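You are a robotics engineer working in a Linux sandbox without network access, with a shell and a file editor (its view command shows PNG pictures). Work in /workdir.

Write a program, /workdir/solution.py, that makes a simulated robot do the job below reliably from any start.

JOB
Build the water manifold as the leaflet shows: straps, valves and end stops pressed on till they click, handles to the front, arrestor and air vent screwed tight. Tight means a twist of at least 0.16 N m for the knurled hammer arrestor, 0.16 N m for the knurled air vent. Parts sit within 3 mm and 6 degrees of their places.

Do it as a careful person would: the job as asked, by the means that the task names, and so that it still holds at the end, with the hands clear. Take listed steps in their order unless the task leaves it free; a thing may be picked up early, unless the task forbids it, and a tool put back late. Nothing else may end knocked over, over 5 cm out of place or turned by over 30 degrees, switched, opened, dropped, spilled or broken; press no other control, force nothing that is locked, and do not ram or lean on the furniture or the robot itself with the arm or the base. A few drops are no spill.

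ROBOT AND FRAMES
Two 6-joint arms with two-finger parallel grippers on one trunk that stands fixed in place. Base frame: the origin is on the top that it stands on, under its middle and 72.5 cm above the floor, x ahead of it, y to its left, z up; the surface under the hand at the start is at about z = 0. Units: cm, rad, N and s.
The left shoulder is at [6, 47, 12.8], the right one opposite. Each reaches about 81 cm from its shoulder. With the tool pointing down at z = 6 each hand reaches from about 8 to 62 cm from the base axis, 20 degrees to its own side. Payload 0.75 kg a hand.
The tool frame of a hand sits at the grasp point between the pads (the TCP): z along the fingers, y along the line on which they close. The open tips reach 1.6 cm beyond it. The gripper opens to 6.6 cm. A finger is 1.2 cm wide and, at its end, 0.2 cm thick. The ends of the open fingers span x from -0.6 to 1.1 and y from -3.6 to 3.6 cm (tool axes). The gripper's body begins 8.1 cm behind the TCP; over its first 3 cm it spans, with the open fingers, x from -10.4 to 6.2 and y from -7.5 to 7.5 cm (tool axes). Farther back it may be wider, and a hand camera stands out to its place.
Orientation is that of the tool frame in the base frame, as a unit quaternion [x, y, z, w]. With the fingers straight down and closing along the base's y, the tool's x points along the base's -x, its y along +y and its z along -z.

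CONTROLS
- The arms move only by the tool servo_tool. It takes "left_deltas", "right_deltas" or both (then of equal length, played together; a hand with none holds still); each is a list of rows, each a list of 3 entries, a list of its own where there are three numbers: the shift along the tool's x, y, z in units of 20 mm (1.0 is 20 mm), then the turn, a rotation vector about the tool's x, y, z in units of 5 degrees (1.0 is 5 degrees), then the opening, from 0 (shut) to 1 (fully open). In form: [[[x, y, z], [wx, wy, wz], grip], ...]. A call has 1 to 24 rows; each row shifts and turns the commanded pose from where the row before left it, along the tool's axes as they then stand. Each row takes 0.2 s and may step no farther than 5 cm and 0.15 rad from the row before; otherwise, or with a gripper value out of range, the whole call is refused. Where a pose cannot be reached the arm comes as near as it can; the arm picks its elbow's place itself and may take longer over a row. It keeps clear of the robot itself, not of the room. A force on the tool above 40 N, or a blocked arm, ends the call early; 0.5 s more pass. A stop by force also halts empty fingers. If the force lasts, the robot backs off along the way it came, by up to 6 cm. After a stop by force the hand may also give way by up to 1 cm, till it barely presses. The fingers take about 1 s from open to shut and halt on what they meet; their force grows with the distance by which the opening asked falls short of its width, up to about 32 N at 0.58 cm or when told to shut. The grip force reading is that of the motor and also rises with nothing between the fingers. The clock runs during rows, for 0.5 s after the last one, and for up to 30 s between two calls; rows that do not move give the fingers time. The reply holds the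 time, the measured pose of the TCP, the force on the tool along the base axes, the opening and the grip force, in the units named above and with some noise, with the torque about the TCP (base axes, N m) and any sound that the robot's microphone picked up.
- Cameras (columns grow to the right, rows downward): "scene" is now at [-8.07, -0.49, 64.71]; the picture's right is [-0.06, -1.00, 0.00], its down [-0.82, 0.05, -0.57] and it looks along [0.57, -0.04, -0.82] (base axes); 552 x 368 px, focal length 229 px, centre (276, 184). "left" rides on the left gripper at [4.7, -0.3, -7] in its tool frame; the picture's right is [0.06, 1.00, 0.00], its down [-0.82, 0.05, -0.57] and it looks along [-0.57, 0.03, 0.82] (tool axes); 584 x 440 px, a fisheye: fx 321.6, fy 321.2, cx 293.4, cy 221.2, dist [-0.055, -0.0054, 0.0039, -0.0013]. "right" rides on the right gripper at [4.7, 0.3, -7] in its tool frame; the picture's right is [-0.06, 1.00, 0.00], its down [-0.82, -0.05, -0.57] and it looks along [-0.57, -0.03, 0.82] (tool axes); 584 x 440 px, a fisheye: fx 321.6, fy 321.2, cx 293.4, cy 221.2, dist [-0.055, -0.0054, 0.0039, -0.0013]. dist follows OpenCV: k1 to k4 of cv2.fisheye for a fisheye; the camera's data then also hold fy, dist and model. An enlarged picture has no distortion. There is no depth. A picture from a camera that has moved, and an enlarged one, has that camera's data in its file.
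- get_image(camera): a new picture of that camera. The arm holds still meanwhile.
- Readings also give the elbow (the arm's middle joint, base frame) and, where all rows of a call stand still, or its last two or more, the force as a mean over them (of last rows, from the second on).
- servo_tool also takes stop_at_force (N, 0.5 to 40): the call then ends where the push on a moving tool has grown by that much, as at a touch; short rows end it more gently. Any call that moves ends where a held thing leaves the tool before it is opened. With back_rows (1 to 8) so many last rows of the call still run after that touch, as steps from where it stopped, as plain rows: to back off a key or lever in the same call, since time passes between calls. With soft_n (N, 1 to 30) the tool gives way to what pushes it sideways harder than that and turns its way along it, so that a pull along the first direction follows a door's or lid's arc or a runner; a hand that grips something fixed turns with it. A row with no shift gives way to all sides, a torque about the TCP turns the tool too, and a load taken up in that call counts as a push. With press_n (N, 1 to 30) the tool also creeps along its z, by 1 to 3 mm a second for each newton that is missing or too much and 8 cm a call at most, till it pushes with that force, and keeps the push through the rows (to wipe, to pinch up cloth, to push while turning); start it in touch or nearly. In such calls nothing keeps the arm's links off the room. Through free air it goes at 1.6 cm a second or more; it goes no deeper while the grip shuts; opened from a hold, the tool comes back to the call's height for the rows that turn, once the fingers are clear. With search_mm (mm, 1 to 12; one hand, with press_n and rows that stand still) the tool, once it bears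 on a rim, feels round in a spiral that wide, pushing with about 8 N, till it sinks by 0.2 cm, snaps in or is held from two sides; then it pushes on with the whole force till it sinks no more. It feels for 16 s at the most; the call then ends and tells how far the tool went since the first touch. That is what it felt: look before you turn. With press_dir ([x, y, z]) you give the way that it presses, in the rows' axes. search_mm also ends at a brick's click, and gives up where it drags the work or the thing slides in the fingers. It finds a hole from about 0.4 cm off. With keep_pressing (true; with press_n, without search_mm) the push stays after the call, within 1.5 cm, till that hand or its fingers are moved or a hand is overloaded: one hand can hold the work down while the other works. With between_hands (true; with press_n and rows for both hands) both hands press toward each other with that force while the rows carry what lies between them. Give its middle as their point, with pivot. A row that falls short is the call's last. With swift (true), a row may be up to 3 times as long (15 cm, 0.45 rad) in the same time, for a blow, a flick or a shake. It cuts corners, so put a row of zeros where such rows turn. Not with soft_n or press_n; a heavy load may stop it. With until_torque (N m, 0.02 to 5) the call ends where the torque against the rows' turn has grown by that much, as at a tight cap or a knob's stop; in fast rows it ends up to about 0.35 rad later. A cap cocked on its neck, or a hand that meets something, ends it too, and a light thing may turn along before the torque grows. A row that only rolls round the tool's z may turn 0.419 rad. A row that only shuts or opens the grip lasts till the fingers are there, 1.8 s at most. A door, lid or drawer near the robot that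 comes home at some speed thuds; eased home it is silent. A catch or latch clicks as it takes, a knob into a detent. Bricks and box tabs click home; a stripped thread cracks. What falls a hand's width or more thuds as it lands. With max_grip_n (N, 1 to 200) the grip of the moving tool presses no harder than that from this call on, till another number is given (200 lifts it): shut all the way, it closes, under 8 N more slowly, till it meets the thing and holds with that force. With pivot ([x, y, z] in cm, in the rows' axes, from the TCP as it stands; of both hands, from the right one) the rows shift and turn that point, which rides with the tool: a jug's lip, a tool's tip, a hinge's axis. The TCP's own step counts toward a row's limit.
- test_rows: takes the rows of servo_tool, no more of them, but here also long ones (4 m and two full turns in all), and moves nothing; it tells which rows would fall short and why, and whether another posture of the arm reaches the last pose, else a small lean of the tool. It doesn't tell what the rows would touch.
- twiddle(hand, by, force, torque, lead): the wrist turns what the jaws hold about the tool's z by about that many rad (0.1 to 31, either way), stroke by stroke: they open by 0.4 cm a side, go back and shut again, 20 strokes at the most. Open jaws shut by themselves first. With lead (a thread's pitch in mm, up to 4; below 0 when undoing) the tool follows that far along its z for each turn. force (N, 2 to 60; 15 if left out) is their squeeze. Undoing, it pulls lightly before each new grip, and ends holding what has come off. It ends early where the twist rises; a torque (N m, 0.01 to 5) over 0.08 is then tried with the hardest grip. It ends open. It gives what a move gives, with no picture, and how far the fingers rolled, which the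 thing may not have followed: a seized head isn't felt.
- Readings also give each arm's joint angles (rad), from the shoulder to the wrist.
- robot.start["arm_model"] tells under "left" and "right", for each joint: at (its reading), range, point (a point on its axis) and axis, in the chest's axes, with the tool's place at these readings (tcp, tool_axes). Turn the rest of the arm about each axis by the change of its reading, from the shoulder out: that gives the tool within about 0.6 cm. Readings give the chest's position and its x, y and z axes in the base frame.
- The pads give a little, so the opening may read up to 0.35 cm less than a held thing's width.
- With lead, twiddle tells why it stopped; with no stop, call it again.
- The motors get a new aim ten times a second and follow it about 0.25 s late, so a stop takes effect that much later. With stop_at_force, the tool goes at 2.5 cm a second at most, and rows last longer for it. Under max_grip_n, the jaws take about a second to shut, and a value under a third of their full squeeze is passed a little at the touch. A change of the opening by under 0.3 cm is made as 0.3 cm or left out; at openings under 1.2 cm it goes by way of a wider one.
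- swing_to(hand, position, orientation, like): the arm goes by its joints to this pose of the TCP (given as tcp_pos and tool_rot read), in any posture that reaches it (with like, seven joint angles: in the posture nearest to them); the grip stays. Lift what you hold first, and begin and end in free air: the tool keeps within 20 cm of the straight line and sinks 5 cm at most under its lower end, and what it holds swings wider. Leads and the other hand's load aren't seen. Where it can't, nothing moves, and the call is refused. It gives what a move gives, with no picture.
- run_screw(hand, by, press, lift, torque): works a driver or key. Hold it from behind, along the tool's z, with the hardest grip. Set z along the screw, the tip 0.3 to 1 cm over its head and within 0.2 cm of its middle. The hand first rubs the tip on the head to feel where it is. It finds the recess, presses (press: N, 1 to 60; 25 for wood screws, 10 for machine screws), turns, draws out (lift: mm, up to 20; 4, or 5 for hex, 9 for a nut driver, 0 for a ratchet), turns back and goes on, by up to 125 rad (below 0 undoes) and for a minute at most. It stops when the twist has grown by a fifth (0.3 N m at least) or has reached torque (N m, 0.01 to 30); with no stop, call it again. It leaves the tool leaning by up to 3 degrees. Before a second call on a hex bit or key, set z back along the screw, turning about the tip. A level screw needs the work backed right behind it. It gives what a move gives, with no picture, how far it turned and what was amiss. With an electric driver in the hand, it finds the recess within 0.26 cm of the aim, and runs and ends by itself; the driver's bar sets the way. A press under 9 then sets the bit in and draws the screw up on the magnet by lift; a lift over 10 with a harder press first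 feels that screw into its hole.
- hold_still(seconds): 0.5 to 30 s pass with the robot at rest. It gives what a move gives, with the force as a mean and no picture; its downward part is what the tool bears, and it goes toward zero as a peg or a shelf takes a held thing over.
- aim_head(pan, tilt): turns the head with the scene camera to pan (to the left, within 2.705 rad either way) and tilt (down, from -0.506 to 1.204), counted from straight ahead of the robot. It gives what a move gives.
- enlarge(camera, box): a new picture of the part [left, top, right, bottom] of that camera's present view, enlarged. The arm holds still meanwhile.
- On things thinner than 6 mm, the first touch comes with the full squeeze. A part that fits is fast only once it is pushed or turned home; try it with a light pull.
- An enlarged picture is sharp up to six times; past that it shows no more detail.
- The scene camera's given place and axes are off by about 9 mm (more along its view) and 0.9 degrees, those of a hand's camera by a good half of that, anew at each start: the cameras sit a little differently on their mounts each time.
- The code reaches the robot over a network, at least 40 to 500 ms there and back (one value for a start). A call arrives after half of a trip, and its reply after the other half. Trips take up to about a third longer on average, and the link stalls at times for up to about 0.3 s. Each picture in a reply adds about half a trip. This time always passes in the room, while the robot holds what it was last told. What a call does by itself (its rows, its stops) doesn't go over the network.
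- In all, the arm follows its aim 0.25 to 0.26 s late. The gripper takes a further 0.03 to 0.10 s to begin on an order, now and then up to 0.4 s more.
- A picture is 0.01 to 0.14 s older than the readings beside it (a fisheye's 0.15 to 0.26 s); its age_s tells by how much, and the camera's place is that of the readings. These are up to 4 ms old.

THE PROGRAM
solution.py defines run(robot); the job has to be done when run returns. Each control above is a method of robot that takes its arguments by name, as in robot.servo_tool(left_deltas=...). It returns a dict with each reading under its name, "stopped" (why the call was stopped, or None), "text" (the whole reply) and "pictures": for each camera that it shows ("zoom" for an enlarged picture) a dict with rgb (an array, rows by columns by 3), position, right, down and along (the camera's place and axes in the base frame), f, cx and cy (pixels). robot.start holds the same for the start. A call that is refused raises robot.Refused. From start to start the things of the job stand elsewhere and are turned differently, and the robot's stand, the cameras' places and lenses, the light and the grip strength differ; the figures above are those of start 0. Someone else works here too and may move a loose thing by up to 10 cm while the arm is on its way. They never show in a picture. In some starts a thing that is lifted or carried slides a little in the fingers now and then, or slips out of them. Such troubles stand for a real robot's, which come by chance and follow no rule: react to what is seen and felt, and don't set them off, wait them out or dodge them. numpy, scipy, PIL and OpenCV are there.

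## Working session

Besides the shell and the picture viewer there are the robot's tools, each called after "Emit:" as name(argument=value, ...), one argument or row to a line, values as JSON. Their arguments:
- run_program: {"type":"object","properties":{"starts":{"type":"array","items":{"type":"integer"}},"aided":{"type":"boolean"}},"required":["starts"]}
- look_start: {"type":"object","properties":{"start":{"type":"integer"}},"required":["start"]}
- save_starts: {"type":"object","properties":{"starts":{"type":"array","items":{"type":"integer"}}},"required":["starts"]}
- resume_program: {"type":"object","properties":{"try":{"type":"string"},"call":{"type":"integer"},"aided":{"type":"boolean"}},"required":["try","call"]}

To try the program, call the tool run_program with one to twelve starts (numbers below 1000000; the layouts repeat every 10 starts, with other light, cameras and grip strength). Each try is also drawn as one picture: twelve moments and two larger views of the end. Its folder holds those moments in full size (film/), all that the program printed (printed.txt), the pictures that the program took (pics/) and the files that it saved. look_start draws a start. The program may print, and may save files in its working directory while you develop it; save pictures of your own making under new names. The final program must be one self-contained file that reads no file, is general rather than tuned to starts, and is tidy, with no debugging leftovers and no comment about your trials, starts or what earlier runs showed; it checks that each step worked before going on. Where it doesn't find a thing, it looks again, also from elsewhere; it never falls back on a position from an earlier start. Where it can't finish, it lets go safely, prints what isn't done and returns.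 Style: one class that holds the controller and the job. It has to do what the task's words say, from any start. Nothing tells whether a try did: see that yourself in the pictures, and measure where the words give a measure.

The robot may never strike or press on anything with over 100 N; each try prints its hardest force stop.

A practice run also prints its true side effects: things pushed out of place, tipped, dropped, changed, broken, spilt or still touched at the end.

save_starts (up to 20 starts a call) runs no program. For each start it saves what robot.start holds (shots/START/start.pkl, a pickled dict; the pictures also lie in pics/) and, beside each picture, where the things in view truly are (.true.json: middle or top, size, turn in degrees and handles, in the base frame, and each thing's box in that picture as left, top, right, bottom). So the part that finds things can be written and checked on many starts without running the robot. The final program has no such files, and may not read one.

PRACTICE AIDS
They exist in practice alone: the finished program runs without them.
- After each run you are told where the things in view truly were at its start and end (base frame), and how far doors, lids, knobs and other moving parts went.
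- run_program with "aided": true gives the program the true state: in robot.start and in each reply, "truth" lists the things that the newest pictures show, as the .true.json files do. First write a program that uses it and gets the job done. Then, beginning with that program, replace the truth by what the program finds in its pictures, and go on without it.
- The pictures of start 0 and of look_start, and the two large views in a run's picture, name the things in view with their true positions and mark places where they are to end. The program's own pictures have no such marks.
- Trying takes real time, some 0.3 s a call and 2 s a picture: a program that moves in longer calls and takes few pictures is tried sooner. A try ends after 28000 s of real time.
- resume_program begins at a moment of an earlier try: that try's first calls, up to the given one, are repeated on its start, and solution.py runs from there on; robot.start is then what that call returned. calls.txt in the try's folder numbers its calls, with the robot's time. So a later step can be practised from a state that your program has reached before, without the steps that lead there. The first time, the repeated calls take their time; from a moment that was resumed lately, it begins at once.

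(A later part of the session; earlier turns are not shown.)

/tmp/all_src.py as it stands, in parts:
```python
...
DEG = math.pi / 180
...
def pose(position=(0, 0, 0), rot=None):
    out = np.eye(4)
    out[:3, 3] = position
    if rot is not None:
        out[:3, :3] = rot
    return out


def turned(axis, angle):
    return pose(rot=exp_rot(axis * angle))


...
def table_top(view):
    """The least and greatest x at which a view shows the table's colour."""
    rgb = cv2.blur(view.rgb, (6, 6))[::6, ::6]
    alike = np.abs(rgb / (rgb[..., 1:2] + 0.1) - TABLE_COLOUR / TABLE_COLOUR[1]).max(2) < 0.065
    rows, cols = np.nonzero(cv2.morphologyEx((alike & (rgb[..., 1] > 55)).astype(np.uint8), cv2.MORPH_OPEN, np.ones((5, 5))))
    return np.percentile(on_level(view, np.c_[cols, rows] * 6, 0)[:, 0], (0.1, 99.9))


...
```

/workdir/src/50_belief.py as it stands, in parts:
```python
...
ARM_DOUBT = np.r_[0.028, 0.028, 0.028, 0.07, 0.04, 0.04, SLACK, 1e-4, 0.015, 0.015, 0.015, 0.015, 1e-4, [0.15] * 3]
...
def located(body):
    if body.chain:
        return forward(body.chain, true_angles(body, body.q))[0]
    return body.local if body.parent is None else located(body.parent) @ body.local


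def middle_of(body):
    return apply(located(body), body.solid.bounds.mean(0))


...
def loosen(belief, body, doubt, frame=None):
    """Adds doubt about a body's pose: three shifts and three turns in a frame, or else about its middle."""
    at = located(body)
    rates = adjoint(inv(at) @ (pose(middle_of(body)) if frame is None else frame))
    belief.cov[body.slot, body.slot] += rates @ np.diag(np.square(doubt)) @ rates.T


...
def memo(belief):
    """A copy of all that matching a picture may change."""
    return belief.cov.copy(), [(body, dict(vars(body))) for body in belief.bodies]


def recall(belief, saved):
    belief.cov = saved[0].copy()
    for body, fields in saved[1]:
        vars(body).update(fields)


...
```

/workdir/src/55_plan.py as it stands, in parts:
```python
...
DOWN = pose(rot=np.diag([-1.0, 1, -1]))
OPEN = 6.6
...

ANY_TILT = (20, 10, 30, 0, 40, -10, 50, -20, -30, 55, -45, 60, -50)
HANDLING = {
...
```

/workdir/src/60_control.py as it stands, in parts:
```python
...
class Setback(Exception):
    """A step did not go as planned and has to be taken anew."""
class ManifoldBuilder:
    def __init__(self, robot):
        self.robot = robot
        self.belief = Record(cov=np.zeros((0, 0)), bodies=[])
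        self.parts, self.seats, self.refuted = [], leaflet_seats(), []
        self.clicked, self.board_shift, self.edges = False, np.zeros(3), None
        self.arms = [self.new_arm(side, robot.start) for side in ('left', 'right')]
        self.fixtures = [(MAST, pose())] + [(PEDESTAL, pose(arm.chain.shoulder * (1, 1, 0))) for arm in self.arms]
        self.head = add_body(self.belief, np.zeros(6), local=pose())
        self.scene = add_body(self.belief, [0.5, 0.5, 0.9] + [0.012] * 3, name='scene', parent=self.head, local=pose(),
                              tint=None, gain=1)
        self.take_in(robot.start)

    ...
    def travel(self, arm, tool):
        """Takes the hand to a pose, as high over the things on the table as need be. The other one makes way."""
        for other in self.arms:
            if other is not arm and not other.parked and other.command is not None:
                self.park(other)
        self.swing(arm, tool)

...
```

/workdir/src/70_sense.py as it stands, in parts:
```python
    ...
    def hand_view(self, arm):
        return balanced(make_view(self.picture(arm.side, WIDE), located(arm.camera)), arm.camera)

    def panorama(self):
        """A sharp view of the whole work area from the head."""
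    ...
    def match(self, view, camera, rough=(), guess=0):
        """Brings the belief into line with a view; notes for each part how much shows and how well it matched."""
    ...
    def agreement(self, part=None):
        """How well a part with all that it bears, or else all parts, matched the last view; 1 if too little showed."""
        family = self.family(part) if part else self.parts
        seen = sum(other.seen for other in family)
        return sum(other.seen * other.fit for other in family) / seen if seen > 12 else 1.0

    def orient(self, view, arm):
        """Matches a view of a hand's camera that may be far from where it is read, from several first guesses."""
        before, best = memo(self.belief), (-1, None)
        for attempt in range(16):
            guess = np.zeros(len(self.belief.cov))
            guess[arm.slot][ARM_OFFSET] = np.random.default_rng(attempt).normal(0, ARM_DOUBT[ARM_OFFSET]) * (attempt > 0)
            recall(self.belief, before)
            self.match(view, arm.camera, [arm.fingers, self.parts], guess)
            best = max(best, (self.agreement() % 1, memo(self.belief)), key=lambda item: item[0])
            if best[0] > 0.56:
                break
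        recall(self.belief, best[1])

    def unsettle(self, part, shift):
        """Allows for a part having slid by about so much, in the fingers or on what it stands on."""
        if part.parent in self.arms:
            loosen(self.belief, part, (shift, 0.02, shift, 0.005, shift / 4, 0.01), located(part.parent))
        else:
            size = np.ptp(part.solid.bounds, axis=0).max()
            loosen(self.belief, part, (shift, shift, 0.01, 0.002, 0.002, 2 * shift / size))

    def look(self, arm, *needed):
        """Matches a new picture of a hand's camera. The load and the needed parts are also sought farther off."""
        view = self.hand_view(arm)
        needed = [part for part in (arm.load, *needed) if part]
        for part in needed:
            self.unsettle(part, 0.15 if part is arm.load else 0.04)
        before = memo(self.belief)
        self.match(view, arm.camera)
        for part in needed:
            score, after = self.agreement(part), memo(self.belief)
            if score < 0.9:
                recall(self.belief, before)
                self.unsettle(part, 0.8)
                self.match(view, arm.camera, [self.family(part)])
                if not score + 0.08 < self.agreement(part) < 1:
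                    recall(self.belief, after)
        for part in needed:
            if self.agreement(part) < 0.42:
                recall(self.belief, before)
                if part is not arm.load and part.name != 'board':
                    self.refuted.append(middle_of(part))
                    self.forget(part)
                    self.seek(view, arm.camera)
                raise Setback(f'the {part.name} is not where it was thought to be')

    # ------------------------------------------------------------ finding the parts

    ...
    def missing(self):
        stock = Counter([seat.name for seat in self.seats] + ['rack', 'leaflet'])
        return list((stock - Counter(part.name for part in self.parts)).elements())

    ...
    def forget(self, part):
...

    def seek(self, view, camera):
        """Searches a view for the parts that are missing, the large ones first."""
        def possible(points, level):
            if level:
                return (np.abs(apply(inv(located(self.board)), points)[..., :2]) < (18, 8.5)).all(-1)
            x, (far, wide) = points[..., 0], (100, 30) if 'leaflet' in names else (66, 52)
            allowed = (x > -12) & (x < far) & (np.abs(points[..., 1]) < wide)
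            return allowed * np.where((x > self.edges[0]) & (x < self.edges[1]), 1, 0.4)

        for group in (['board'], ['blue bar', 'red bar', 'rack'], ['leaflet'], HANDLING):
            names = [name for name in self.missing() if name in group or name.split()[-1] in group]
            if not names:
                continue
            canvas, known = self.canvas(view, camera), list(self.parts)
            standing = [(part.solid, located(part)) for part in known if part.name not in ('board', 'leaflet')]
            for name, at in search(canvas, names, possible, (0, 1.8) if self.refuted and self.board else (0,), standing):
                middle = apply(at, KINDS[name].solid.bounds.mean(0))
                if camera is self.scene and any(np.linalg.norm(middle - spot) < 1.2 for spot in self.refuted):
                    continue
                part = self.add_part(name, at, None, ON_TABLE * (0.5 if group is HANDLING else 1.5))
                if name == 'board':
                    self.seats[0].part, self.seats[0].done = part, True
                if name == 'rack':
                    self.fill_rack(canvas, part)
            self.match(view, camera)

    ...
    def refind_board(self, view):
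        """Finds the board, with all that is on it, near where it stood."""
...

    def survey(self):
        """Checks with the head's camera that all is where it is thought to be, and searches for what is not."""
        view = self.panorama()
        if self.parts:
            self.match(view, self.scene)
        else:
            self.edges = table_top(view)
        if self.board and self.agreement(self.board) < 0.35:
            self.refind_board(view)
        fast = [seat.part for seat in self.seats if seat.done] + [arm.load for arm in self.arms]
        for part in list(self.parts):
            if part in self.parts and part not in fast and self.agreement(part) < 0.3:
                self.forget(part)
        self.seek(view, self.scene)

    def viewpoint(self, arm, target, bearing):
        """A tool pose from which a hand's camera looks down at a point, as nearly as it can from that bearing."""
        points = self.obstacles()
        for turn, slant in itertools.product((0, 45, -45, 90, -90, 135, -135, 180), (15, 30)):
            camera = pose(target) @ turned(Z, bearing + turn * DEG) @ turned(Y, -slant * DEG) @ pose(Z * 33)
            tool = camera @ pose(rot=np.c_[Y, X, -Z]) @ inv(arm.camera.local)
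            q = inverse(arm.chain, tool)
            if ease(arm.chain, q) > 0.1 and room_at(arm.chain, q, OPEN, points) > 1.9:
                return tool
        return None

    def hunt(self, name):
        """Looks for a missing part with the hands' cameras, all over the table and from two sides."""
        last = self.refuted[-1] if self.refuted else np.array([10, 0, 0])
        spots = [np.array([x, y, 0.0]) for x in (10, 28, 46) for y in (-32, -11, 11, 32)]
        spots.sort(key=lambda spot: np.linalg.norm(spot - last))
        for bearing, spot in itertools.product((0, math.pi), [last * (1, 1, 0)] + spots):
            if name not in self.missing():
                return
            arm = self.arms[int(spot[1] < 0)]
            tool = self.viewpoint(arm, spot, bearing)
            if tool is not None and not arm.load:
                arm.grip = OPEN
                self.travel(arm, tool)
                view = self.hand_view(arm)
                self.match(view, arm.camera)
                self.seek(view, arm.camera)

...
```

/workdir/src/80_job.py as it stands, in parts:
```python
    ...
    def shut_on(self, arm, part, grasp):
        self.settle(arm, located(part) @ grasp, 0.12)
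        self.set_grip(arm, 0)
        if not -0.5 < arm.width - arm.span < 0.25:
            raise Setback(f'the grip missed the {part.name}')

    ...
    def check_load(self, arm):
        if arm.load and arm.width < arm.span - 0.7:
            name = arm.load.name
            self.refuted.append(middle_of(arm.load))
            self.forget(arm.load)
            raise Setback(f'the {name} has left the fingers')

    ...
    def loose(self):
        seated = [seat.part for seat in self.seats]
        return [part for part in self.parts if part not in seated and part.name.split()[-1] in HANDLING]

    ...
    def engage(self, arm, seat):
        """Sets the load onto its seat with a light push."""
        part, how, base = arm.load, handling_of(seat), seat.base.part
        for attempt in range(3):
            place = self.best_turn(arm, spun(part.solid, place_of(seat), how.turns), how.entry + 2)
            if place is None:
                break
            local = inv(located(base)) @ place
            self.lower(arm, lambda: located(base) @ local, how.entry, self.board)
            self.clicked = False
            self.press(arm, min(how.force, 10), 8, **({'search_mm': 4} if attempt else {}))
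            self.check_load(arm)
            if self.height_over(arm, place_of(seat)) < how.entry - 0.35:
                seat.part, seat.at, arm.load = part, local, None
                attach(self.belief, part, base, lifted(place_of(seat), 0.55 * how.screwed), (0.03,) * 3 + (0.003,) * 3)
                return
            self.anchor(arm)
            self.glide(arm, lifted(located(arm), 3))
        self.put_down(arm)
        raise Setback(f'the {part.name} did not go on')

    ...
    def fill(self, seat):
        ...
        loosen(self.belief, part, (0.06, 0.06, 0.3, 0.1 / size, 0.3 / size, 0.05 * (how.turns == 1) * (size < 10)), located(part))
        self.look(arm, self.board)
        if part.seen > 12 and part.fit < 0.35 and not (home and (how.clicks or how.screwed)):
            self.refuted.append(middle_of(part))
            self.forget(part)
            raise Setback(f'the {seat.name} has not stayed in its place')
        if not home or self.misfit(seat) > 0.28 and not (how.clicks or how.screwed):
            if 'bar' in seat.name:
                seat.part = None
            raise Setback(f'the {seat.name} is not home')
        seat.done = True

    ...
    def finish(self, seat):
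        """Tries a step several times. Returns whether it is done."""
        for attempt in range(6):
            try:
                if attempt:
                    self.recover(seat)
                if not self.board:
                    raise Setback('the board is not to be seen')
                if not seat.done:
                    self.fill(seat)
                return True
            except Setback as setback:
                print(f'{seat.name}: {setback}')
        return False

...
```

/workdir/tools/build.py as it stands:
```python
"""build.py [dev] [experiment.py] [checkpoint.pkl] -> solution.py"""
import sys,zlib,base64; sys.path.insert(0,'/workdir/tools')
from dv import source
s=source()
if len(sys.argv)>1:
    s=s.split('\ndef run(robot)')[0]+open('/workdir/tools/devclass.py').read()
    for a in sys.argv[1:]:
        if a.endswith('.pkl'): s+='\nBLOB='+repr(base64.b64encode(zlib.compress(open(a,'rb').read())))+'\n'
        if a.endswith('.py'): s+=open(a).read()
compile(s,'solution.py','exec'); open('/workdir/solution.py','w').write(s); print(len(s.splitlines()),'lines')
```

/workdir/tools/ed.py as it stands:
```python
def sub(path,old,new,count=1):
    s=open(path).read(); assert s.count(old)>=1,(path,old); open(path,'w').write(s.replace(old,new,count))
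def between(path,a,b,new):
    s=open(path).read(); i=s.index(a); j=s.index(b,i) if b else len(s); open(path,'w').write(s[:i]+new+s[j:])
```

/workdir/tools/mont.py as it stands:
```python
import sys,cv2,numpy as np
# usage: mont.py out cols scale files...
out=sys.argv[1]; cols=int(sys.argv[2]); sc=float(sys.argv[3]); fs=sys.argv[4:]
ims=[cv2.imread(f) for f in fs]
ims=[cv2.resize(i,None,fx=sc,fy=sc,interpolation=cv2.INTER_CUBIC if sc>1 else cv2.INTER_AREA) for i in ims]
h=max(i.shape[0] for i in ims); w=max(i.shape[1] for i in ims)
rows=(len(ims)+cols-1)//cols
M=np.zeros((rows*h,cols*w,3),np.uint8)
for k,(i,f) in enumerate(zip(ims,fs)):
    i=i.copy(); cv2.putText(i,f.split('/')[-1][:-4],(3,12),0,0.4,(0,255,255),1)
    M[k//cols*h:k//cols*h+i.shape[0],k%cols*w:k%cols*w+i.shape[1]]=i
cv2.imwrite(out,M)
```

```bash
cd /workdir && cat > /tmp/e.py <<'E'
import sys; sys.path.insert(0,'/workdir/tools')
from ed import *
between('src/70_sense.py','    def survey','    def viewpoint','''    def drop_absent(self, least):
        """Gives up the loose parts that matched the last view badly."""
        fast = [seat.part for seat in self.seats if seat.done] + [arm.load for arm in self.arms]
        for part in list(self.parts):
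            if part in self.parts and part not in fast and self.agreement(part) < least:
                self.forget(part)

    def survey(self):
        """Checks with the head's camera that all is where it is thought to be, and searches for what is not."""
        view = self.panorama()
        if self.parts:
            self.match(view, self.scene)
        else:
            self.edges = table_top(view)
        if self.board and self.agreement(self.board) < 0.35:
            self.refind_board(view)
        self.drop_absent(0.33)
        self.seek(view, self.scene)
        self.stale = False

    def inspect(self, arm, tool):
        """Looks over the table from a pose of a hand, for parts that have gone and for those that are missing."""
        self.travel(arm, tool)
        view = self.hand_view(arm)
        self.orient(view, arm)
        if self.agreement() > 0.45:
            self.drop_absent(0.3)
            self.seek(view, arm.camera)

''')
between('src/70_sense.py','''                self.travel(arm, tool)
                view = self.hand_view(arm)
                self.match''',None,'''                self.inspect(arm, tool)

    def calibrate(self, arm):
        """Lets a hand's camera see the table from two places, which shows how the arm's readings are off."""
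        side = math.copysign(1, arm.chain.shoulder[1])
        arm.grip = OPEN
        self.inspect(arm, pose((22, side * 14, 23)) @ turned(Z, -side * 50 * DEG) @ DOWN)
        arm.grip = 3.6
        self.inspect(arm, pose((24, side * 26, 18)) @ turned(Z, -side * 20 * DEG) @ turned(Y, -20 * DEG) @ DOWN)
''')
between('src/70_sense.py','''        before, best = memo(self.belief), (-1, None)
        for attempt in range(16)''','    def unsettle','''        before, best = memo(self.belief), (-1, None)
        guesses = np.zeros((12, len(self.belief.cov)))
        guesses[1:, arm.slot] = np.random.default_rng(0).multivariate_normal(0 * ARM_DOUBT, before[0][arm.slot, arm.slot], 11)
        for guess in guesses:
            recall(self.belief, before)
            self.match(view, arm.camera, [arm.fingers, self.parts], guess)
            best = max(best, (self.agreement() % 1, memo(self.belief)), key=lambda item: item[0])
            if best[0] > 0.56:
                break
        recall(self.belief, best[1])

''')
sub('src/70_sense.py','''                raise Setback(f'the {part.name} is not where it was thought to be')
''','''                raise Setback(f'the {part.name} is not where it was thought to be')
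        self.stale |= any(part.seen > 25 and part.fit < 0.2 for part in self.loose())
''')
sub('src/70_sense.py','''                    self.refuted.append(middle_of(part))
                    self.forget(part)
                    self.seek''','''                    self.refute(part)
                    self.seek''')
sub('src/70_sense.py','''    def seek(''','''    def refute(self, part):
        self.refuted.append(middle_of(part))
        self.forget(part)

    def seek(''')
sub('src/60_control.py',"self.clicked, self.board_shift, self.edges = False, np.zeros(3), None","self.clicked, self.stale, self.board_shift, self.edges = False, False, np.zeros(3), None")
sub('src/80_job.py','''            self.refuted.append(middle_of(arm.load))
            self.forget(arm.load)
''','''            self.refute(arm.load)
''')
sub('src/80_job.py','''            self.refuted.append(middle_of(part))
            self.forget(part)
''','''            self.refute(part)
''')
sub('src/80_job.py','''            raise Setback(f'the grip missed''','''            if part in self.loose():
                self.refute(part)
            raise Setback(f'the grip missed''')
sub('src/80_job.py',"                if attempt:\n                    self.recover","                if attempt or self.stale:\n                    self.recover")
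sub('src/80_job.py',"< how.entry - 0.35:","< (0.3 if 'bar' in part.name else how.entry - 0.35):")
sub('src/80_job.py',"""                seat.part = None
""","""                seat.part = None
                loosen(self.belief, part, (0.3, 0.3, 0.4, 0.05, 0.03, 0.02), located(part))
""")
sub('src/55_plan.py',"55, -45, 60, -50)","55, -45, 60, -50, 70)")
E
python3 /tmp/e.py; python3 tools/build.py dev
```

```text
2066 lines
```

Emit:
run_program(
  starts=[110,115],
)

```text
start 110: the program ran to its end; ended at 1550 s after 804 calls; force stops 0; side effects: none; picture: runs/029_start110/film.png
truly, at the start (base frame, cm): blue manifold bar middle [51.1, -7.0, 2.4], turned -90.0 degrees; blue pex pipe middle [43.0, 32.7, 4.9], turned -90.0 degrees; blue pex pipe middle [48.0, 32.8, 4.9], turned -90.0 degrees; blue pex pipe middle [53.0, 32.8, 4.9], turned -90.0 degrees; blue pex pipe middle [43.0, 27.7, 4.9], turned -90.0 degrees; red manifold bar middle [44.5, 1.5, 2.4], turned -87.0 degrees; red pex pipe middle [48.0, 27.8, 4.9], turned -90.0 degrees; red pex pipe middle [53.0, 27.8, 4.9], turned -90.0 degrees; blue shut-off valve middle [19.9, 21.1, 3.1], turned -82.0 degrees; blue shut-off valve middle [25.5, 27.8, 3.1], turned -75.0 degrees; blue shut-off valve middle [16.6, 26.7, 3.1], turned -68.0 degrees; blue shut-off valve middle [32.9, 25.1, 3.1], turned -98.0 degrees; knurled hammer arrestor middle [41.7, -25.1, 5.4], turned -74.0 degrees; red shut-off valve middle [17.1, -17.0, 3.1], turned -81.0 degrees; red shut-off valve middle [23.1, -31.4, 3.1], turned -83.0 degrees; brass end stop middle [23.3, -24.1, 1.5], turned -93.0 degrees
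truly, at the end (base frame, cm): blue manifold bar middle [36.3, 0.0, 5.4], turned -90.0 degrees; blue pex pipe middle [35.4, 32.8, 4.5], turned -88.0 degrees; blue pex pipe middle [47.5, 17.5, 4.5], turned -105.0 degrees; blue pex pipe middle [50.3, 11.5, 4.5], turned -60.0 degrees; blue pex pipe middle [29.5, 35.7, 4.5], turned -89.0 degrees; red manifold bar middle [27.8, 0.0, 5.4], turned -90.0 degrees; red pex pipe middle [53.6, 20.6, 4.5], turned -119.0 degrees; red pex pipe middle [52.9, 27.7, 4.9], turned -90.0 degrees; blue shut-off valve middle [35.6, 5.4, 8.7], turned -91.0 degrees; blue shut-off valve middle [35.6, 0.0, 8.7], turned -91.0 degrees; blue shut-off valve middle [35.6, 10.8, 8.7], turned -91.0 degrees; blue shut-off valve middle [35.6, -5.4, 8.7], turned -91.0 degrees; knurled hammer arrestor middle [36.3, -10.8, 11.0], turned -74.0 degrees; red shut-off valve middle [27.1, 5.4, 8.7], turned -94.0 degrees; red shut-off valve middle [27.1, 10.8, 8.7], turned -88.0 degrees; brass end stop middle [23.3, -24.1, 1.5], turned -93.0 degrees
strap: the strap is not where it was thought to be
strap: no hand can take the strap to its place
strap: no hand can take the strap to its place
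strap: no hand can take the strap to its place
end stop: the end stop is not where it was thought to be
end stop: the end stop is not where it was thought to be
end stop: the end stop is not where it was thought to be
end stop: the end stop is not where it was thought to be
end stop: the end stop is not where it was thought to be
end stop: the end stop is not where it was thought to be
Not done: end stop, end stop, blue pipe, blue pipe, blue pipe, blue pipe, red pipe, red pipe

start 115: the program ran to its end; ended at 1034 s after 600 calls; force stops 0; side effects: none; picture: runs/029_start115/film.png
truly, at the start (base frame, cm): blue manifold bar middle [50.2, -4.0, 2.4], turned -90.0 degrees; blue pex pipe middle [44.0, 32.1, 4.9], turned -96.0 degrees; blue pex pipe middle [49.0, 31.6, 4.9], turned -96.0 degrees; blue pex pipe middle [53.9, 31.1, 4.9], turned -96.0 degrees; blue pex pipe middle [43.5, 27.1, 4.9], turned -96.0 degrees; red manifold bar middle [44.8, 0.4, 2.4], turned -90.0 degrees; red pex pipe middle [48.4, 26.6, 4.9], turned -96.0 degrees; red pex pipe middle [53.4, 26.1, 4.9], turned -96.0 degrees; blue shut-off valve middle [15.3, 15.9, 3.1], turned -71.0 degrees; blue shut-off valve middle [12.6, 29.6, 3.1], turned -100.0 degrees; blue shut-off valve middle [19.5, 27.1, 3.1], turned -79.0 degrees; blue shut-off valve middle [22.5, 22.0, 3.1], turned -86.0 degrees; knurled hammer arrestor middle [44.8, -23.3, 5.4], turned -94.0 degrees; red shut-off valve middle [19.3, -16.9, 3.1], turned -91.0 degrees; red shut-off valve middle [27.3, -31.1, 3.1], turned -51.0 degrees; brass end stop middle [26.1, -21.8, 1.5], turned -83.0 degrees
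truly, at the end (base frame, cm): blue manifold bar middle [36.3, 0.0, 5.4], turned -90.0 degrees; blue pex pipe middle [36.3, -5.5, 14.1], turned -105.0 degrees; blue pex pipe middle [36.3, 5.4, 14.1], turned -119.0 degrees; blue pex pipe middle [36.2, 10.7, 14.1], turned -101.0 degrees; blue pex pipe middle [36.3, -0.1, 14.1], turned -135.0 degrees; red manifold bar middle [27.9, -0.1, 5.4], turned -90.0 degrees; red pex pipe middle [27.9, 5.3, 14.1], turned -133.0 degrees; red pex pipe middle [27.9, 10.7, 14.1], turned -134.0 degrees; blue shut-off valve middle [35.6, 5.4, 8.7], turned -92.0 degrees; blue shut-off valve middle [35.6, 10.7, 8.7], turned -90.0 degrees; blue shut-off valve middle [35.6, 0.0, 8.7], turned -90.0 degrees; blue shut-off valve middle [35.6, -5.4, 8.7], turned -90.0 degrees; knurled hammer arrestor middle [36.3, -10.8, 11.0], turned -94.0 degrees; red shut-off valve middle [27.2, 5.3, 8.7], turned -89.0 degrees; red shut-off valve middle [27.2, 10.7, 8.7], turned -88.0 degrees; brass end stop middle [27.9, -5.5, 7.1], turned 124.0 degrees
end stop: the end stop is not where it was thought to be
end stop: the end stop is not where it was thought to be
The manifold is built.
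```

```bash
ls /workdir/runs | tail -3
```

```text
028_start7
029_start110
029_start115
```

```bash
cd /workdir && grep -nE "FILL|SETBACK|PICK|PUT|forget|found|SURVEY|DONE|BOARD" runs/029_start110/log.txt | sed -n 24,140p | cut -c1-190
```

```text
24:[10 11s] SURVEY 29s missing [] poor 
25:[19 63s] FILL 1 blue bar
26:[19 63s] PICK blue bar [50.56 -6.60 2.35] right cost 0.42 tilt 20 h 2.1 w 2.56  to [35.62 0.36 2.93]
38:[41 103s] DONE blue bar misfit 0.07 [-0.02 0.06 0.02 0.04 0.06 0.05] 315/0.68
39:[41 103s] FILL 2 red bar
40:[41 103s] PICK red bar [43.92 1.96 2.34] left cost 0.23 tilt 10 h 2.1 w 2.56  to [27.27 0.37 2.94]
52:[64 148s] DONE red bar misfit 0.09 [0.02 0.00 0.02 0.02 0.21 0.01] 326/0.77
53:[64 148s] FILL 3 strap
54:[64 148s] PICK strap [34.44 -38.33 0.68] right cost 0.95 tilt 10 h 1.5 w 2.38  to [31.66 -14.65 5.59]
67:[85 188s] DONE strap misfit 0.05 [-0.03 -0.03 0.01 0.19 -0.02 0.02] 135/0.80
68:[85 188s] FILL 4 strap
69:[85 188s] PICK strap [36.52 39.80 0.68] left cost 0.94 tilt 10 h 1.5 w 2.38  to [31.67 15.04 5.57]
71:[90 199s]   forget strap [36.54 39.78 0.69] 139/0.64
72:[90 199s]   found strap [45.53 38.13 0.68] up 1.0 yaw 12
74:[90 199s] SETBACK the strap is not where it was thought to be
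75:[97 205s] SURVEY 1s missing [] poor 
76:[97 205s] FILL 4 strap
77:[97 205s] PICK blue pipe [47.57 33.01 4.90] left cost 0.32 tilt 20 h 7 w 1.54  to [47.00 18.00 0.00]
83:[104 226s] PUT DOWN blue pipe
89:[116 245s] PICK blue pipe [42.57 33.01 4.91] left cost 0.05 tilt 20 h 5.5 w 1.54  to [35.00 33.00 0.00]
95:[123 263s] PUT DOWN blue pipe
101:[135 282s] PICK blue pipe [52.67 33.00 4.88] left cost 0.12 tilt 20 h 5.5 w 1.54  to [50.00 12.00 0.00]
107:[142 299s] PUT DOWN blue pipe
113:[153 317s] PICK red pipe [47.69 28.02 4.88] left cost 0.11 tilt 20 h 5.5 w 1.54  to [53.00 21.00 0.00]
119:[161 336s] PUT DOWN red pipe
125:[172 353s] PICK blue pipe [42.71 27.94 4.87] left cost 0.03 tilt 20 h 5.5 w 1.54  to [29.00 36.00 0.00]
131:[181 372s] PUT DOWN blue pipe
137:[193 392s] SETBACK no hand can take the strap to its place
138:[200 396s] SURVEY 1s missing [] poor 
139:[200 396s] FILL 4 strap
140:[200 396s] PICK blue pipe [35.31 32.93 4.50] left cost 0.04 tilt 20 h 5.5 w 1.54  to [35.00 33.00 0.00]
146:[209 420s] PUT DOWN blue pipe
152:[220 436s] PICK blue pipe [35.15 32.97 4.50] left cost 0.04 tilt 20 h 5.5 w 1.54  to [35.00 33.00 0.00]
158:[227 453s] PUT DOWN blue pipe
164:[238 470s] PICK blue pipe [35.25 33.12 4.50] left cost 0.04 tilt 20 h 5.5 w 1.54  to [35.00 33.00 0.00]
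170:[246 489s] PUT DOWN blue pipe
176:[259 508s] PICK blue pipe [35.34 33.03 4.50] left cost 0.04 tilt 20 h 5.5 w 1.54  to [35.00 33.00 0.00]
182:[267 526s] PUT DOWN blue pipe
188:[278 542s] PICK blue pipe [35.16 33.00 4.50] left cost 0.04 tilt 20 h 5.5 w 1.54  to [35.00 33.00 0.00]
194:[285 559s] PUT DOWN blue pipe
200:[296 575s] SETBACK no hand can take the strap to its place
201:[303 581s] SURVEY 1s missing [] poor 
202:[303 581s] FILL 4 strap
203:[303 581s] PICK blue pipe [35.20 33.00 4.50] left cost 0.04 tilt 20 h 5.5 w 1.54  to [35.00 33.00 0.00]
209:[310 604s] PUT DOWN blue pipe
215:[323 623s] PICK blue pipe [35.14 32.97 4.50] left cost 0.04 tilt 20 h 5.5 w 1.54  to [35.00 33.00 0.00]
221:[332 643s] PUT DOWN blue pipe
227:[343 659s] PICK blue pipe [35.10 33.03 4.50] left cost 0.04 tilt 20 h 5.5 w 1.54  to [35.00 33.00 0.00]
233:[350 679s] PUT DOWN blue pipe
239:[361 696s] PICK blue pipe [35.12 33.06 4.50] left cost 0.04 tilt 20 h 5.5 w 1.54  to [35.00 33.00 0.00]
245:[368 714s] PUT DOWN blue pipe
251:[379 730s] PICK blue pipe [35.19 32.97 4.50] left cost 0.04 tilt 20 h 5.5 w 1.54  to [35.00 33.00 0.00]
257:[387 750s] PUT DOWN blue pipe
263:[399 767s] SETBACK no hand can take the strap to its place
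264:[406 773s] SURVEY 1s missing [] poor 
265:[406 773s] FILL 4 strap
266:[406 773s] PICK blue pipe [35.15 33.00 4.50] left cost 0.05 tilt 20 h 5.5 w 1.54  to [35.00 33.00 0.00]
272:[414 796s] PUT DOWN blue pipe
278:[425 813s] PICK blue pipe [35.08 32.96 4.50] left cost 0.06 tilt 20 h 5.5 w 1.54  to [35.00 33.00 0.00]
284:[432 832s] PUT DOWN blue pipe
290:[443 848s] PICK blue pipe [35.17 32.97 4.50] left cost 0.06 tilt 20 h 5.5 w 1.54  to [35.00 33.00 0.00]
296:[451 866s] PUT DOWN blue pipe
302:[462 882s] PICK strap [45.72 38.10 0.70] left cost 2.84 tilt 30 h 1.5 w 2.38  to [31.71 14.96 5.67]
315:[483 928s] DONE strap misfit 0.15 [0.03 -0.02 -0.10 0.40 0.10 -0.04] 105/0.83
316:[483 928s] FILL 5 vent
317:[483 928s] BOARD shift [0.00 0.00 0.00] moved [0.00 0.00 0.00 0.00 0.00 0.00]
318:[483 928s] PICK vent [40.69 -31.88 3.57] right cost 0.02 tilt -0 h 4.6 w 3.56  to [27.52 -10.66 5.68]
344:[535 1031s] DONE vent misfit 0.11 [-0.03 -0.01 0.03 0.70 0.21 0.00] 97/0.64
345:[535 1031s] FILL 6 arrestor
346:[535 1031s] BOARD shift [0.00 0.00 0.00] moved [0.00 0.00 0.00 0.00 0.00 0.00]
347:[535 1031s] PICK arrestor [41.46 -25.08 5.34] right cost 0.02 tilt -0 h 7.5 w 2.66  to [35.96 -10.63 5.69]
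373:[586 1129s] DONE arrestor misfit 0.15 [0.01 -0.06 0.07 0.23 0.30 0.00] 99/0.61
374:[586 1129s] FILL 7 blue valve
375:[586 1129s] PICK blue valve [32.71 25.30 3.03] left cost 0.31 tilt 20 h 4.4 w 2.68  to [35.99 -5.20 5.53]
389:[613 1180s] DONE blue valve misfit 0.19 [0.07 0.03 0.00 -0.44 0.89 -0.29] 120/0.68
390:[620 1187s] SURVEY 1s missing [] poor 
391:[620 1187s] FILL 8 blue valve
392:[620 1187s] PICK blue valve [25.32 28.01 3.00] left cost 0.17 tilt 20 h 4.4 w 2.68  to [35.97 0.18 5.55]
405:[641 1229s] DONE blue valve misfit 0.13 [0.03 0.02 0.04 -0.42 0.46 -0.58] 122/0.71
406:[641 1229s] FILL 9 blue valve
407:[641 1229s] PICK blue valve [19.67 21.33 3.00] left cost 0.21 tilt 10 h 4.4 w 2.68  to [35.97 5.55 5.55]
420:[661 1268s] DONE blue valve misfit 0.21 [0.04 0.00 0.18 0.28 0.34 -0.20] 132/0.63
421:[661 1268s] FILL 10 blue valve
422:[661 1268s] PICK blue valve [16.33 26.89 3.00] left cost 0.28 tilt 10 h 4.4 w 2.68  to [35.97 10.96 5.53]
435:[681 1306s] DONE blue valve misfit 0.21 [0.04 -0.01 0.18 0.21 0.29 -0.41] 132/0.67
436:[681 1306s] FILL 11 red valve
437:[681 1306s] PICK red valve [22.87 -31.34 3.00] right cost 1.28 tilt 20 h 5.3 w 2.68  to [27.51 10.96 5.51]
451:[708 1361s] DONE red valve misfit 0.22 [-0.03 -0.00 0.19 0.29 0.52 1.04] 126/0.70
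452:[708 1361s] FILL 12 red valve
453:[708 1361s] PICK red valve [16.87 -16.92 3.00] right cost 0.35 tilt 20 h 4.4 w 2.68  to [27.56 5.54 5.52]
466:[730 1403s] DONE red valve misfit 0.30 [-0.03 -0.01 0.16 -0.41 0.88 -3.81] 114/0.76
467:[730 1403s] FILL 13 end stop
468:[730 1403s] PICK end stop [31.87 -25.60 1.47] right cost 0.39 tilt 20 h 2.4 w 2.66  to [27.54 0.10 5.52]
475:[740 1428s] SETBACK the end stop is not where it was thought to be
476:[747 1437s] SURVEY 1s missing [] poor 
477:[747 1437s] FILL 13 end stop
479:[749 1446s] SETBACK the end stop is not where it was thought to be
480:[756 1455s] SURVEY 1s missing [] poor 
481:[756 1455s] FILL 13 end stop
483:[758 1464s] SETBACK the end stop is not where it was thought to be
484:[765 1473s] SURVEY 1s missing [] poor 
485:[765 1473s] FILL 13 end stop
487:[767 1482s] SETBACK the end stop is not where it was thought to be
488:[774 1490s] SURVEY 1s missing [] poor 
489:[774 1490s] FILL 13 end stop
491:[776 1499s] SETBACK the end stop is not where it was thought to be
492:[783 1507s] SURVEY 1s missing [] poor 
493:[783 1507s] FILL 13 end stop
495:[785 1516s] SETBACK the end stop is not where it was thought to be
496:[787 1520s] PUT DOWN end stop
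```

View /workdir/runs/029_start115/film.png

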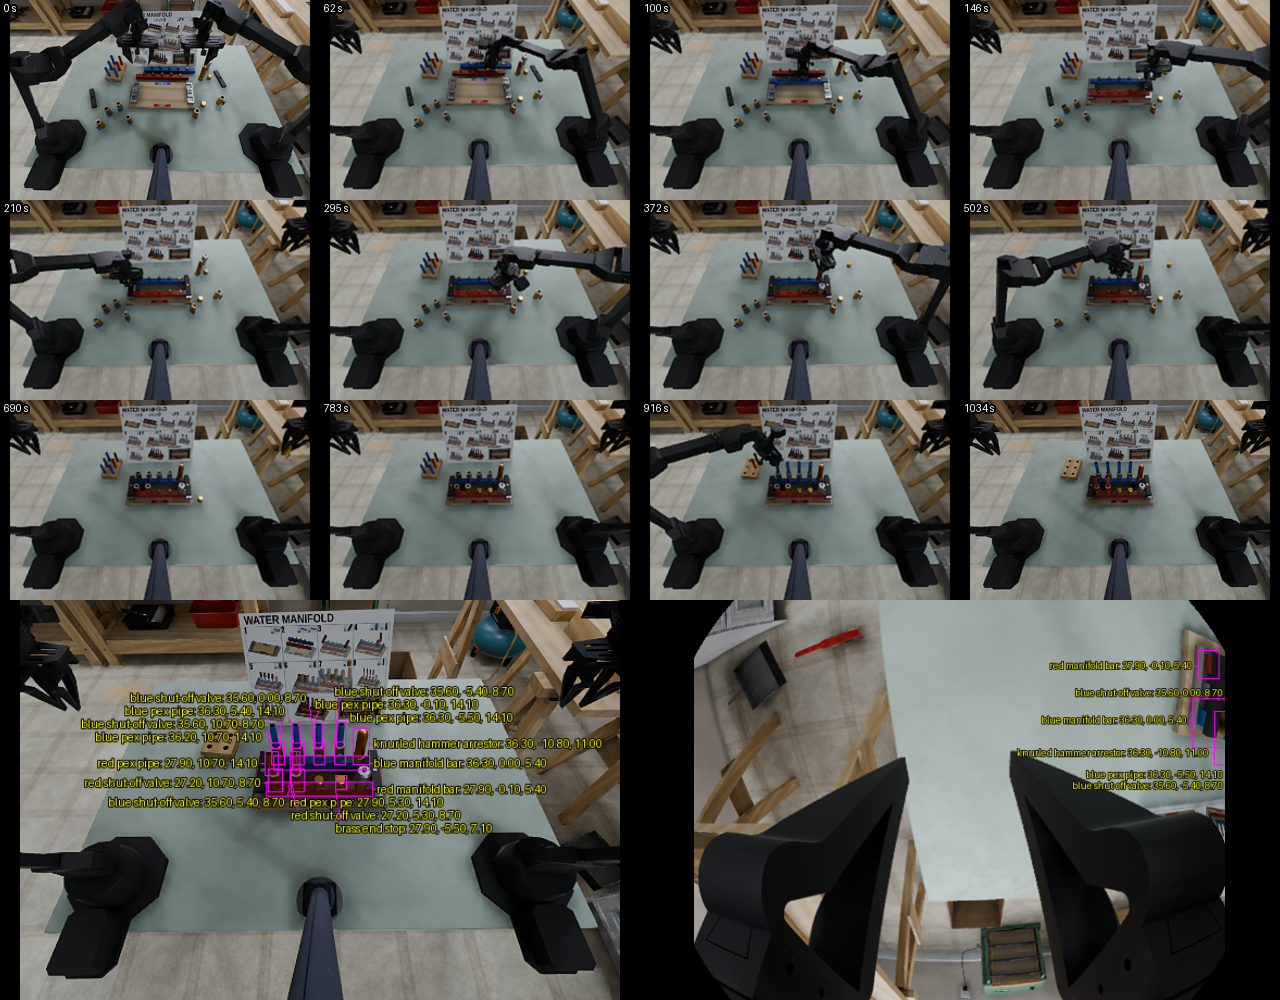

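```bash
cd /workdir && sed -n 467,482p runs/029_start110/log.txt | cut -c1-220; grep -n -A22 "FILL 13" runs/029_start115/log.txt | cut -c1-220 | head -60; ls runs/029_start110/ov_07[3-5]*; python3 tools/mont.py /tmp/a.png 3 1.05 runs/029_start110/ov_0737_right.jpg runs/029_start110/ov_0740_right.jpg runs/029_start110/ov_0749_right.jpg
```

```text
[730 1403s] FILL 13 end stop
[730 1403s] PICK end stop [31.87 -25.60 1.47] right cost 0.39 tilt 20 h 2.4 w 2.66  to [27.54 0.10 5.52]
[733 1415s]   look end_stop 52/0.83  | poor 
[735 1418s]   look end_stop 83/0.79  | poor 
[735 1418s]   settled 0 [-0.11 0.03 0.02 0.13 0.19 -0.22]
[738 1423s]   look  load 76/0.59  | poor 
[738 1423s]   in hand [-0.14 -0.02 0.04 0.24 -0.15 -0.02] w 2.57 grip 29.7
[740 1428s]   look board 42/0.73 load 76/0.59  | poor 
[740 1428s] SETBACK the end stop is not where it was thought to be
[747 1437s] SURVEY 1s missing [] poor 
[747 1437s] FILL 13 end stop
[749 1446s]   look board 881/0.76 load 14/0.65  | poor 
[749 1446s] SETBACK the end stop is not where it was thought to be
[756 1455s] SURVEY 1s missing [] poor 
[756 1455s] FILL 13 end stop
[758 1464s]   look board 884/0.76 load 14/0.65  | poor 
244:[382 661s] FILL 13 end stop
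245-[382 661s] PICK end stop [51.39 -30.89 1.46] right cost 0.32 tilt 20 h 2.4 w 2.66  to [28.19 0.42 5.54]
246-[384 668s]   look end_stop 55/0.76  | poor 
247-[386 670s]   look end_stop 78/0.75  | poor 
248-[388 672s]   settled 2 [0.09 -0.05 -0.08 0.09 0.00 -0.13]
249-[391 676s]   look  load 70/0.64  | poor 
250-[391 676s]   in hand [0.02 0.03 -0.07 0.04 -0.73 -0.36] w 2.53 grip 33.0
251-[393 682s]   look board 0/1.00 load 70/0.64  | poor 
252-[393 682s] SETBACK the end stop is not where it was thought to be
253-[400 690s] SURVEY 1s missing [] poor 
254:[400 690s] FILL 13 end stop
255-[402 697s]   look board 873/0.75 load 14/0.56  | poor 
256-[402 697s] SETBACK the end stop is not where it was thought to be
257-[409 704s] SURVEY 2s missing [] poor 
258:[409 704s] FILL 13 end stop
259-[411 712s]   look board 586/0.70 load 58/0.42  | poor blue_valve:80/0.40 end_stop:58/0.42
260-[413 716s]   look board 567/0.73 load 66/0.56  | poor blue_valve:47/0.46
261-[418 723s]   settled 5 [-0.01 -0.05 -0.07 0.04 0.16 -0.19]
262-[420 726s]   press 10  went [0.10 0.19 -2.16 0.51 -0.52 0.14] over 0.18 F [-0.6, -2.0, 8.4] w 2.53
263-[421 728s]   > servo_tool  heard: snap snap
264-[421 728s]   press 26  went [0.15 0.28 -0.47 1.62 -0.68 -0.26] over  F [-5.6, -11.3, 20.8] w 2.53
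265-[425 732s]   look board 688/0.70  | poor vent:23/0.14
266-[425 732s] DONE end stop misfit 0.17 [-0.00 -0.01 0.15 0.47 0.62 -0.00] 54/0.72
267-[425 732s] FILL 14 end stop
268-[425 732s] PICK end stop [26.61 -21.48 1.46] right cost 0.54 tilt 20 h 2.4 w 2.66  to [28.25 -4.97 5.55]
269-[427 738s]   look end_stop 53/0.79  | poor 
270-[429 741s]   look end_stop 76/0.69  | poor 
271-[431 744s]   settled 2 [-0.03 0.00 -0.03 0.03 0.03 -0.02]
272-[434 747s]   look  load 67/0.65  | poor 
273-[434 747s]   in hand [-0.03 -0.09 -0.01 0.25 0.39 -0.43] w 2.56 grip 32.6
274-[437 756s]   look board 473/0.68 load 61/0.47  | poor end_stop:61/0.47
275-[439 759s]   look board 450/0.69 load 65/0.58  | poor 
276-[444 766s]   settled 5 [0.03 0.07 0.15 0.10 -0.09 0.00]
277-[446 769s]   press 10  went [0.11 -0.09 -1.98 0.05 -0.15 -0.11] over 0.07 F [-1.1, 1.5, 13.8] w 2.56
278-[447 771s]   > servo_tool  heard: snap snap
279-[447 771s]   press 26  went [-0.03 0.00 -0.28 0.59 -0.44 0.02] over  F [-2.9, -3.3, 26.2] w 2.53
280-[451 775s]   look board 563/0.67  | poor 
runs/029_start110/ov_0730_right.jpg
runs/029_start110/ov_0733_right.jpg
runs/029_start110/ov_0735_right.jpg
runs/029_start110/ov_0738_right.jpg
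runs/029_start110/ov_0740_right.jpg
runs/029_start110/ov_0747_scene.jpg
runs/029_start110/ov_0749_right.jpg
runs/029_start110/ov_0756_scene.jpg
runs/029_start110/ov_0758_right.jpg[ WARN:0@0.015] global loadsave.cpp:275 findDecoder imread_('runs/029_start110/ov_0737_right.jpg'): can't open/read file: check file path/integrity
Traceback (most recent call last):
  File "/workdir/tools/mont.py", line 5, in <module>
    ims=[cv2.resize(i,None,fx=sc,fy=sc,interpolation=cv2.INTER_CUBIC if sc>1 else cv2.INTER_AREA) for i in ims]
         ~~~~~~~~~~^^^^^^^^^^^^^^^^^^^^^^^^^^^^^^^^^^^^^^^^^^^^^^^^^^^^^^^^^^^^^^^^^^^^^^^^^^^^^^
cv2.error: OpenCV(4.12.0) /io/opencv/modules/imgproc/src/resize.cpp:4208: error: (-215:Assertion failed) !ssize.empty() in function 'resize'
```

```bash
cd /workdir && python3 tools/mont.py /tmp/a.png 4 0.95 runs/029_start110/ov_0738_right.jpg runs/029_start110/ov_0740_right.jpg runs/029_start110/ov_0749_right.jpg runs/029_start115/ov_0393_right.jpg runs/029_start115/ov_0402_right.jpg runs/029_start115/ov_0411_right.jpg runs/029_start115/ov_0413_right.jpg runs/029_start115/ov_0425_right.jpg; grep -E "press|DONE|stroke|tighten|settled [3-9]|SETBACK|poor [a-z]" runs/029_start115/log.txt | cut -c1-170 | sed -n 1,200p | awk 'NR>75'
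```

```text
[352 616s]   press 10  went [0.15 0.22 -2.49 0.53 -0.27 0.19] over 0.13 F [-1.8, -0.5, 10.5] w 2.59
[353 618s]   press 26  went [0.14 0.06 -0.13 1.80 -0.99 -0.08] over  F [-5.2, -11.3, 21.8] w 2.59
[357 622s] DONE red valve misfit 0.24 [-0.05 -0.02 0.21 0.44 0.50 0.45] 115/0.73
[368 643s]   look board 542/0.71 load 160/0.67  | poor blue_valve:16/0.47
[375 652s]   settled 7 [-0.01 -0.00 0.06 -0.07 -0.19 -0.00]
[377 655s]   press 10  went [0.06 0.14 -2.19 0.92 -0.33 0.47] over 0.25 F [1.4, 4.3, 6.0] w 2.62
[378 657s]   press 26  went [0.16 0.06 -0.20 1.83 -0.95 -0.07] over  F [-3.7, -7.9, 20.1] w 2.62
[382 661s] DONE red valve misfit 0.17 [-0.04 0.00 0.15 0.28 0.03 0.46] 111/0.69
[393 682s] SETBACK the end stop is not where it was thought to be
[402 697s] SETBACK the end stop is not where it was thought to be
[411 712s]   look board 586/0.70 load 58/0.42  | poor blue_valve:80/0.40 end_stop:58/0.42
[413 716s]   look board 567/0.73 load 66/0.56  | poor blue_valve:47/0.46
[418 723s]   settled 5 [-0.01 -0.05 -0.07 0.04 0.16 -0.19]
[420 726s]   press 10  went [0.10 0.19 -2.16 0.51 -0.52 0.14] over 0.18 F [-0.6, -2.0, 8.4] w 2.53
[421 728s]   press 26  went [0.15 0.28 -0.47 1.62 -0.68 -0.26] over  F [-5.6, -11.3, 20.8] w 2.53
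[425 732s]   look board 688/0.70  | poor vent:23/0.14
[425 732s] DONE end stop misfit 0.17 [-0.00 -0.01 0.15 0.47 0.62 -0.00] 54/0.72
[437 756s]   look board 473/0.68 load 61/0.47  | poor end_stop:61/0.47
[444 766s]   settled 5 [0.03 0.07 0.15 0.10 -0.09 0.00]
[446 769s]   press 10  went [0.11 -0.09 -1.98 0.05 -0.15 -0.11] over 0.07 F [-1.1, 1.5, 13.8] w 2.56
[447 771s]   press 26  went [-0.03 0.00 -0.28 0.59 -0.44 0.02] over  F [-2.9, -3.3, 26.2] w 2.53
[451 775s] DONE end stop misfit 0.13 [0.00 0.01 0.12 0.12 -0.05 -0.00] 41/0.63
[462 801s]   look board 390/0.57 load 83/0.43  | poor board:56/0.36 blue_pipe:83/0.43
[464 804s]   look board 442/0.54 load 100/0.52  | poor board:51/0.33 blue_valve:58/0.49
[471 812s]   settled 7 [-0.06 0.04 -0.16 0.18 0.21 0.00]
[473 815s]   press 10  went [0.04 0.05 -2.36 -0.50 -0.37 0.06] over -0.02 F [1.7, -0.9, 6.2] w 1.44
[474 817s]   press 12  went [0.04 -0.01 -0.01 -0.86 -0.51 0.01] over  F [-0.3, 3.9, 10.2] w 1.44
[478 821s]   look board 560/0.59  | poor board:64/0.32
[478 821s] DONE blue pipe misfit 0.03 [-0.01 0.00 -0.01 0.05 0.20 -0.00] 61/0.86
[482 829s]   look rack 250/0.62 blue_pipe 92/0.45  | poor blue_pipe:92/0.45
[487 835s]   look  load 117/0.46  | poor board:14/0.43 blue_pipe:117/0.46
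[489 839s]   look board 565/0.58 load 113/0.71  | poor board:86/0.42 blue_valve:56/0.49
[491 842s]   look board 619/0.59 load 114/0.71  | poor board:95/0.47
[495 848s]   settled 4 [-0.05 -0.01 -0.15 -0.18 0.18 0.32]
[497 851s]   press 10  went [0.08 -0.06 -2.45 -0.41 -0.49 -0.08] over -0.06 F [-1.7, 4.2, 11.6] w 1.44
[498 853s]   press 12  went [0.01 -0.00 -0.00 -0.14 -0.14 -0.10] over  F [-2.6, 4.5, 11.9] w 1.44
[502 857s]   look board 687/0.61  | poor board:96/0.45 blue_valve:103/0.47
[502 857s] DONE blue pipe misfit 0.09 [-0.01 0.01 -0.08 0.12 0.20 -0.00] 68/0.86
[509 868s]   settled 3 [-0.03 0.05 -0.03 0.17 0.18 -0.10]
[514 877s]   look board 644/0.61 load 115/0.70  | poor board:81/0.48 blue_valve:74/0.47
[516 880s]   look board 622/0.61 load 98/0.67  | poor board:74/0.43
[519 884s]   settled 3 [0.06 0.00 0.11 -0.23 -0.28 0.08]
[521 888s]   press 10  went [0.06 -0.04 -2.45 -0.21 -0.41 -0.14] over -0.07 F [-1.3, 3.9, 11.4] w 1.44
[522 889s]   press 12  went [0.00 -0.00 -0.00 -0.22 -0.00 0.08] over  F [-1.7, 3.0, 12.7] w 1.44
[526 893s]   look board 742/0.66  | poor blue_valve:101/0.50
[526 893s] DONE blue pipe misfit 0.07 [-0.01 0.02 -0.06 0.11 0.25 0.00] 59/0.85
[533 905s]   look  load 121/0.45  | poor blue_pipe:121/0.45
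[541 920s]   press 10  went [0.11 -0.12 -0.20 -0.65 -0.65 -0.10] over 2.17 F [-0.9, 2.6, 12.1] w 1.44
[550 951s]   press 10 {'search_mm': 4} went [0.07 0.00 -2.47 -1.00 -1.77 0.96] over -0.08 F [3.6, 1.8, 9.2] w 1.44
[551 952s]   press 12  went [-0.01 0.00 -0.00 -0.13 0.02 0.59] over  F [1.0, 5.7, 14.2] w 1.44
[555 956s] DONE blue pipe misfit 0.11 [-0.01 0.00 -0.06 0.15 0.59 -0.00] 67/0.85
[565 974s]   look board 696/0.65 load 118/0.67  | poor blue_valve:61/0.39 vent:24/0.46
[567 978s]   look board 722/0.65 load 116/0.68  | poor blue_valve:77/0.38
[571 984s]   settled 4 [0.04 -0.04 0.05 -0.09 -0.04 0.02]
[573 987s]   press 10  went [0.03 -0.06 -2.50 -0.67 -0.32 -0.12] over -0.04 F [-1.3, 3.7, 12.5] w 1.44
[574 988s]   press 12  went [0.01 0.00 0.00 -0.09 -0.05 0.00] over  F [-1.1, 5.0, 13.4] w 1.44
[578 993s] DONE red pipe misfit 0.10 [-0.01 -0.02 -0.07 0.34 0.21 0.00] 66/0.79
[592 1021s]   press 10  went [0.15 -0.09 -2.38 -0.67 -0.47 0.05] over -0.12 F [-3.0, 4.8, 14.0] w 1.44
[593 1022s]   press 12  went [0.02 0.00 0.01 -0.05 -0.02 -0.01] over  F [-0.8, 4.1, 13.4] w 1.44
[597 1026s] DONE red pipe misfit 0.10 [-0.04 0.03 -0.08 0.36 0.13 0.00] 68/0.83
```

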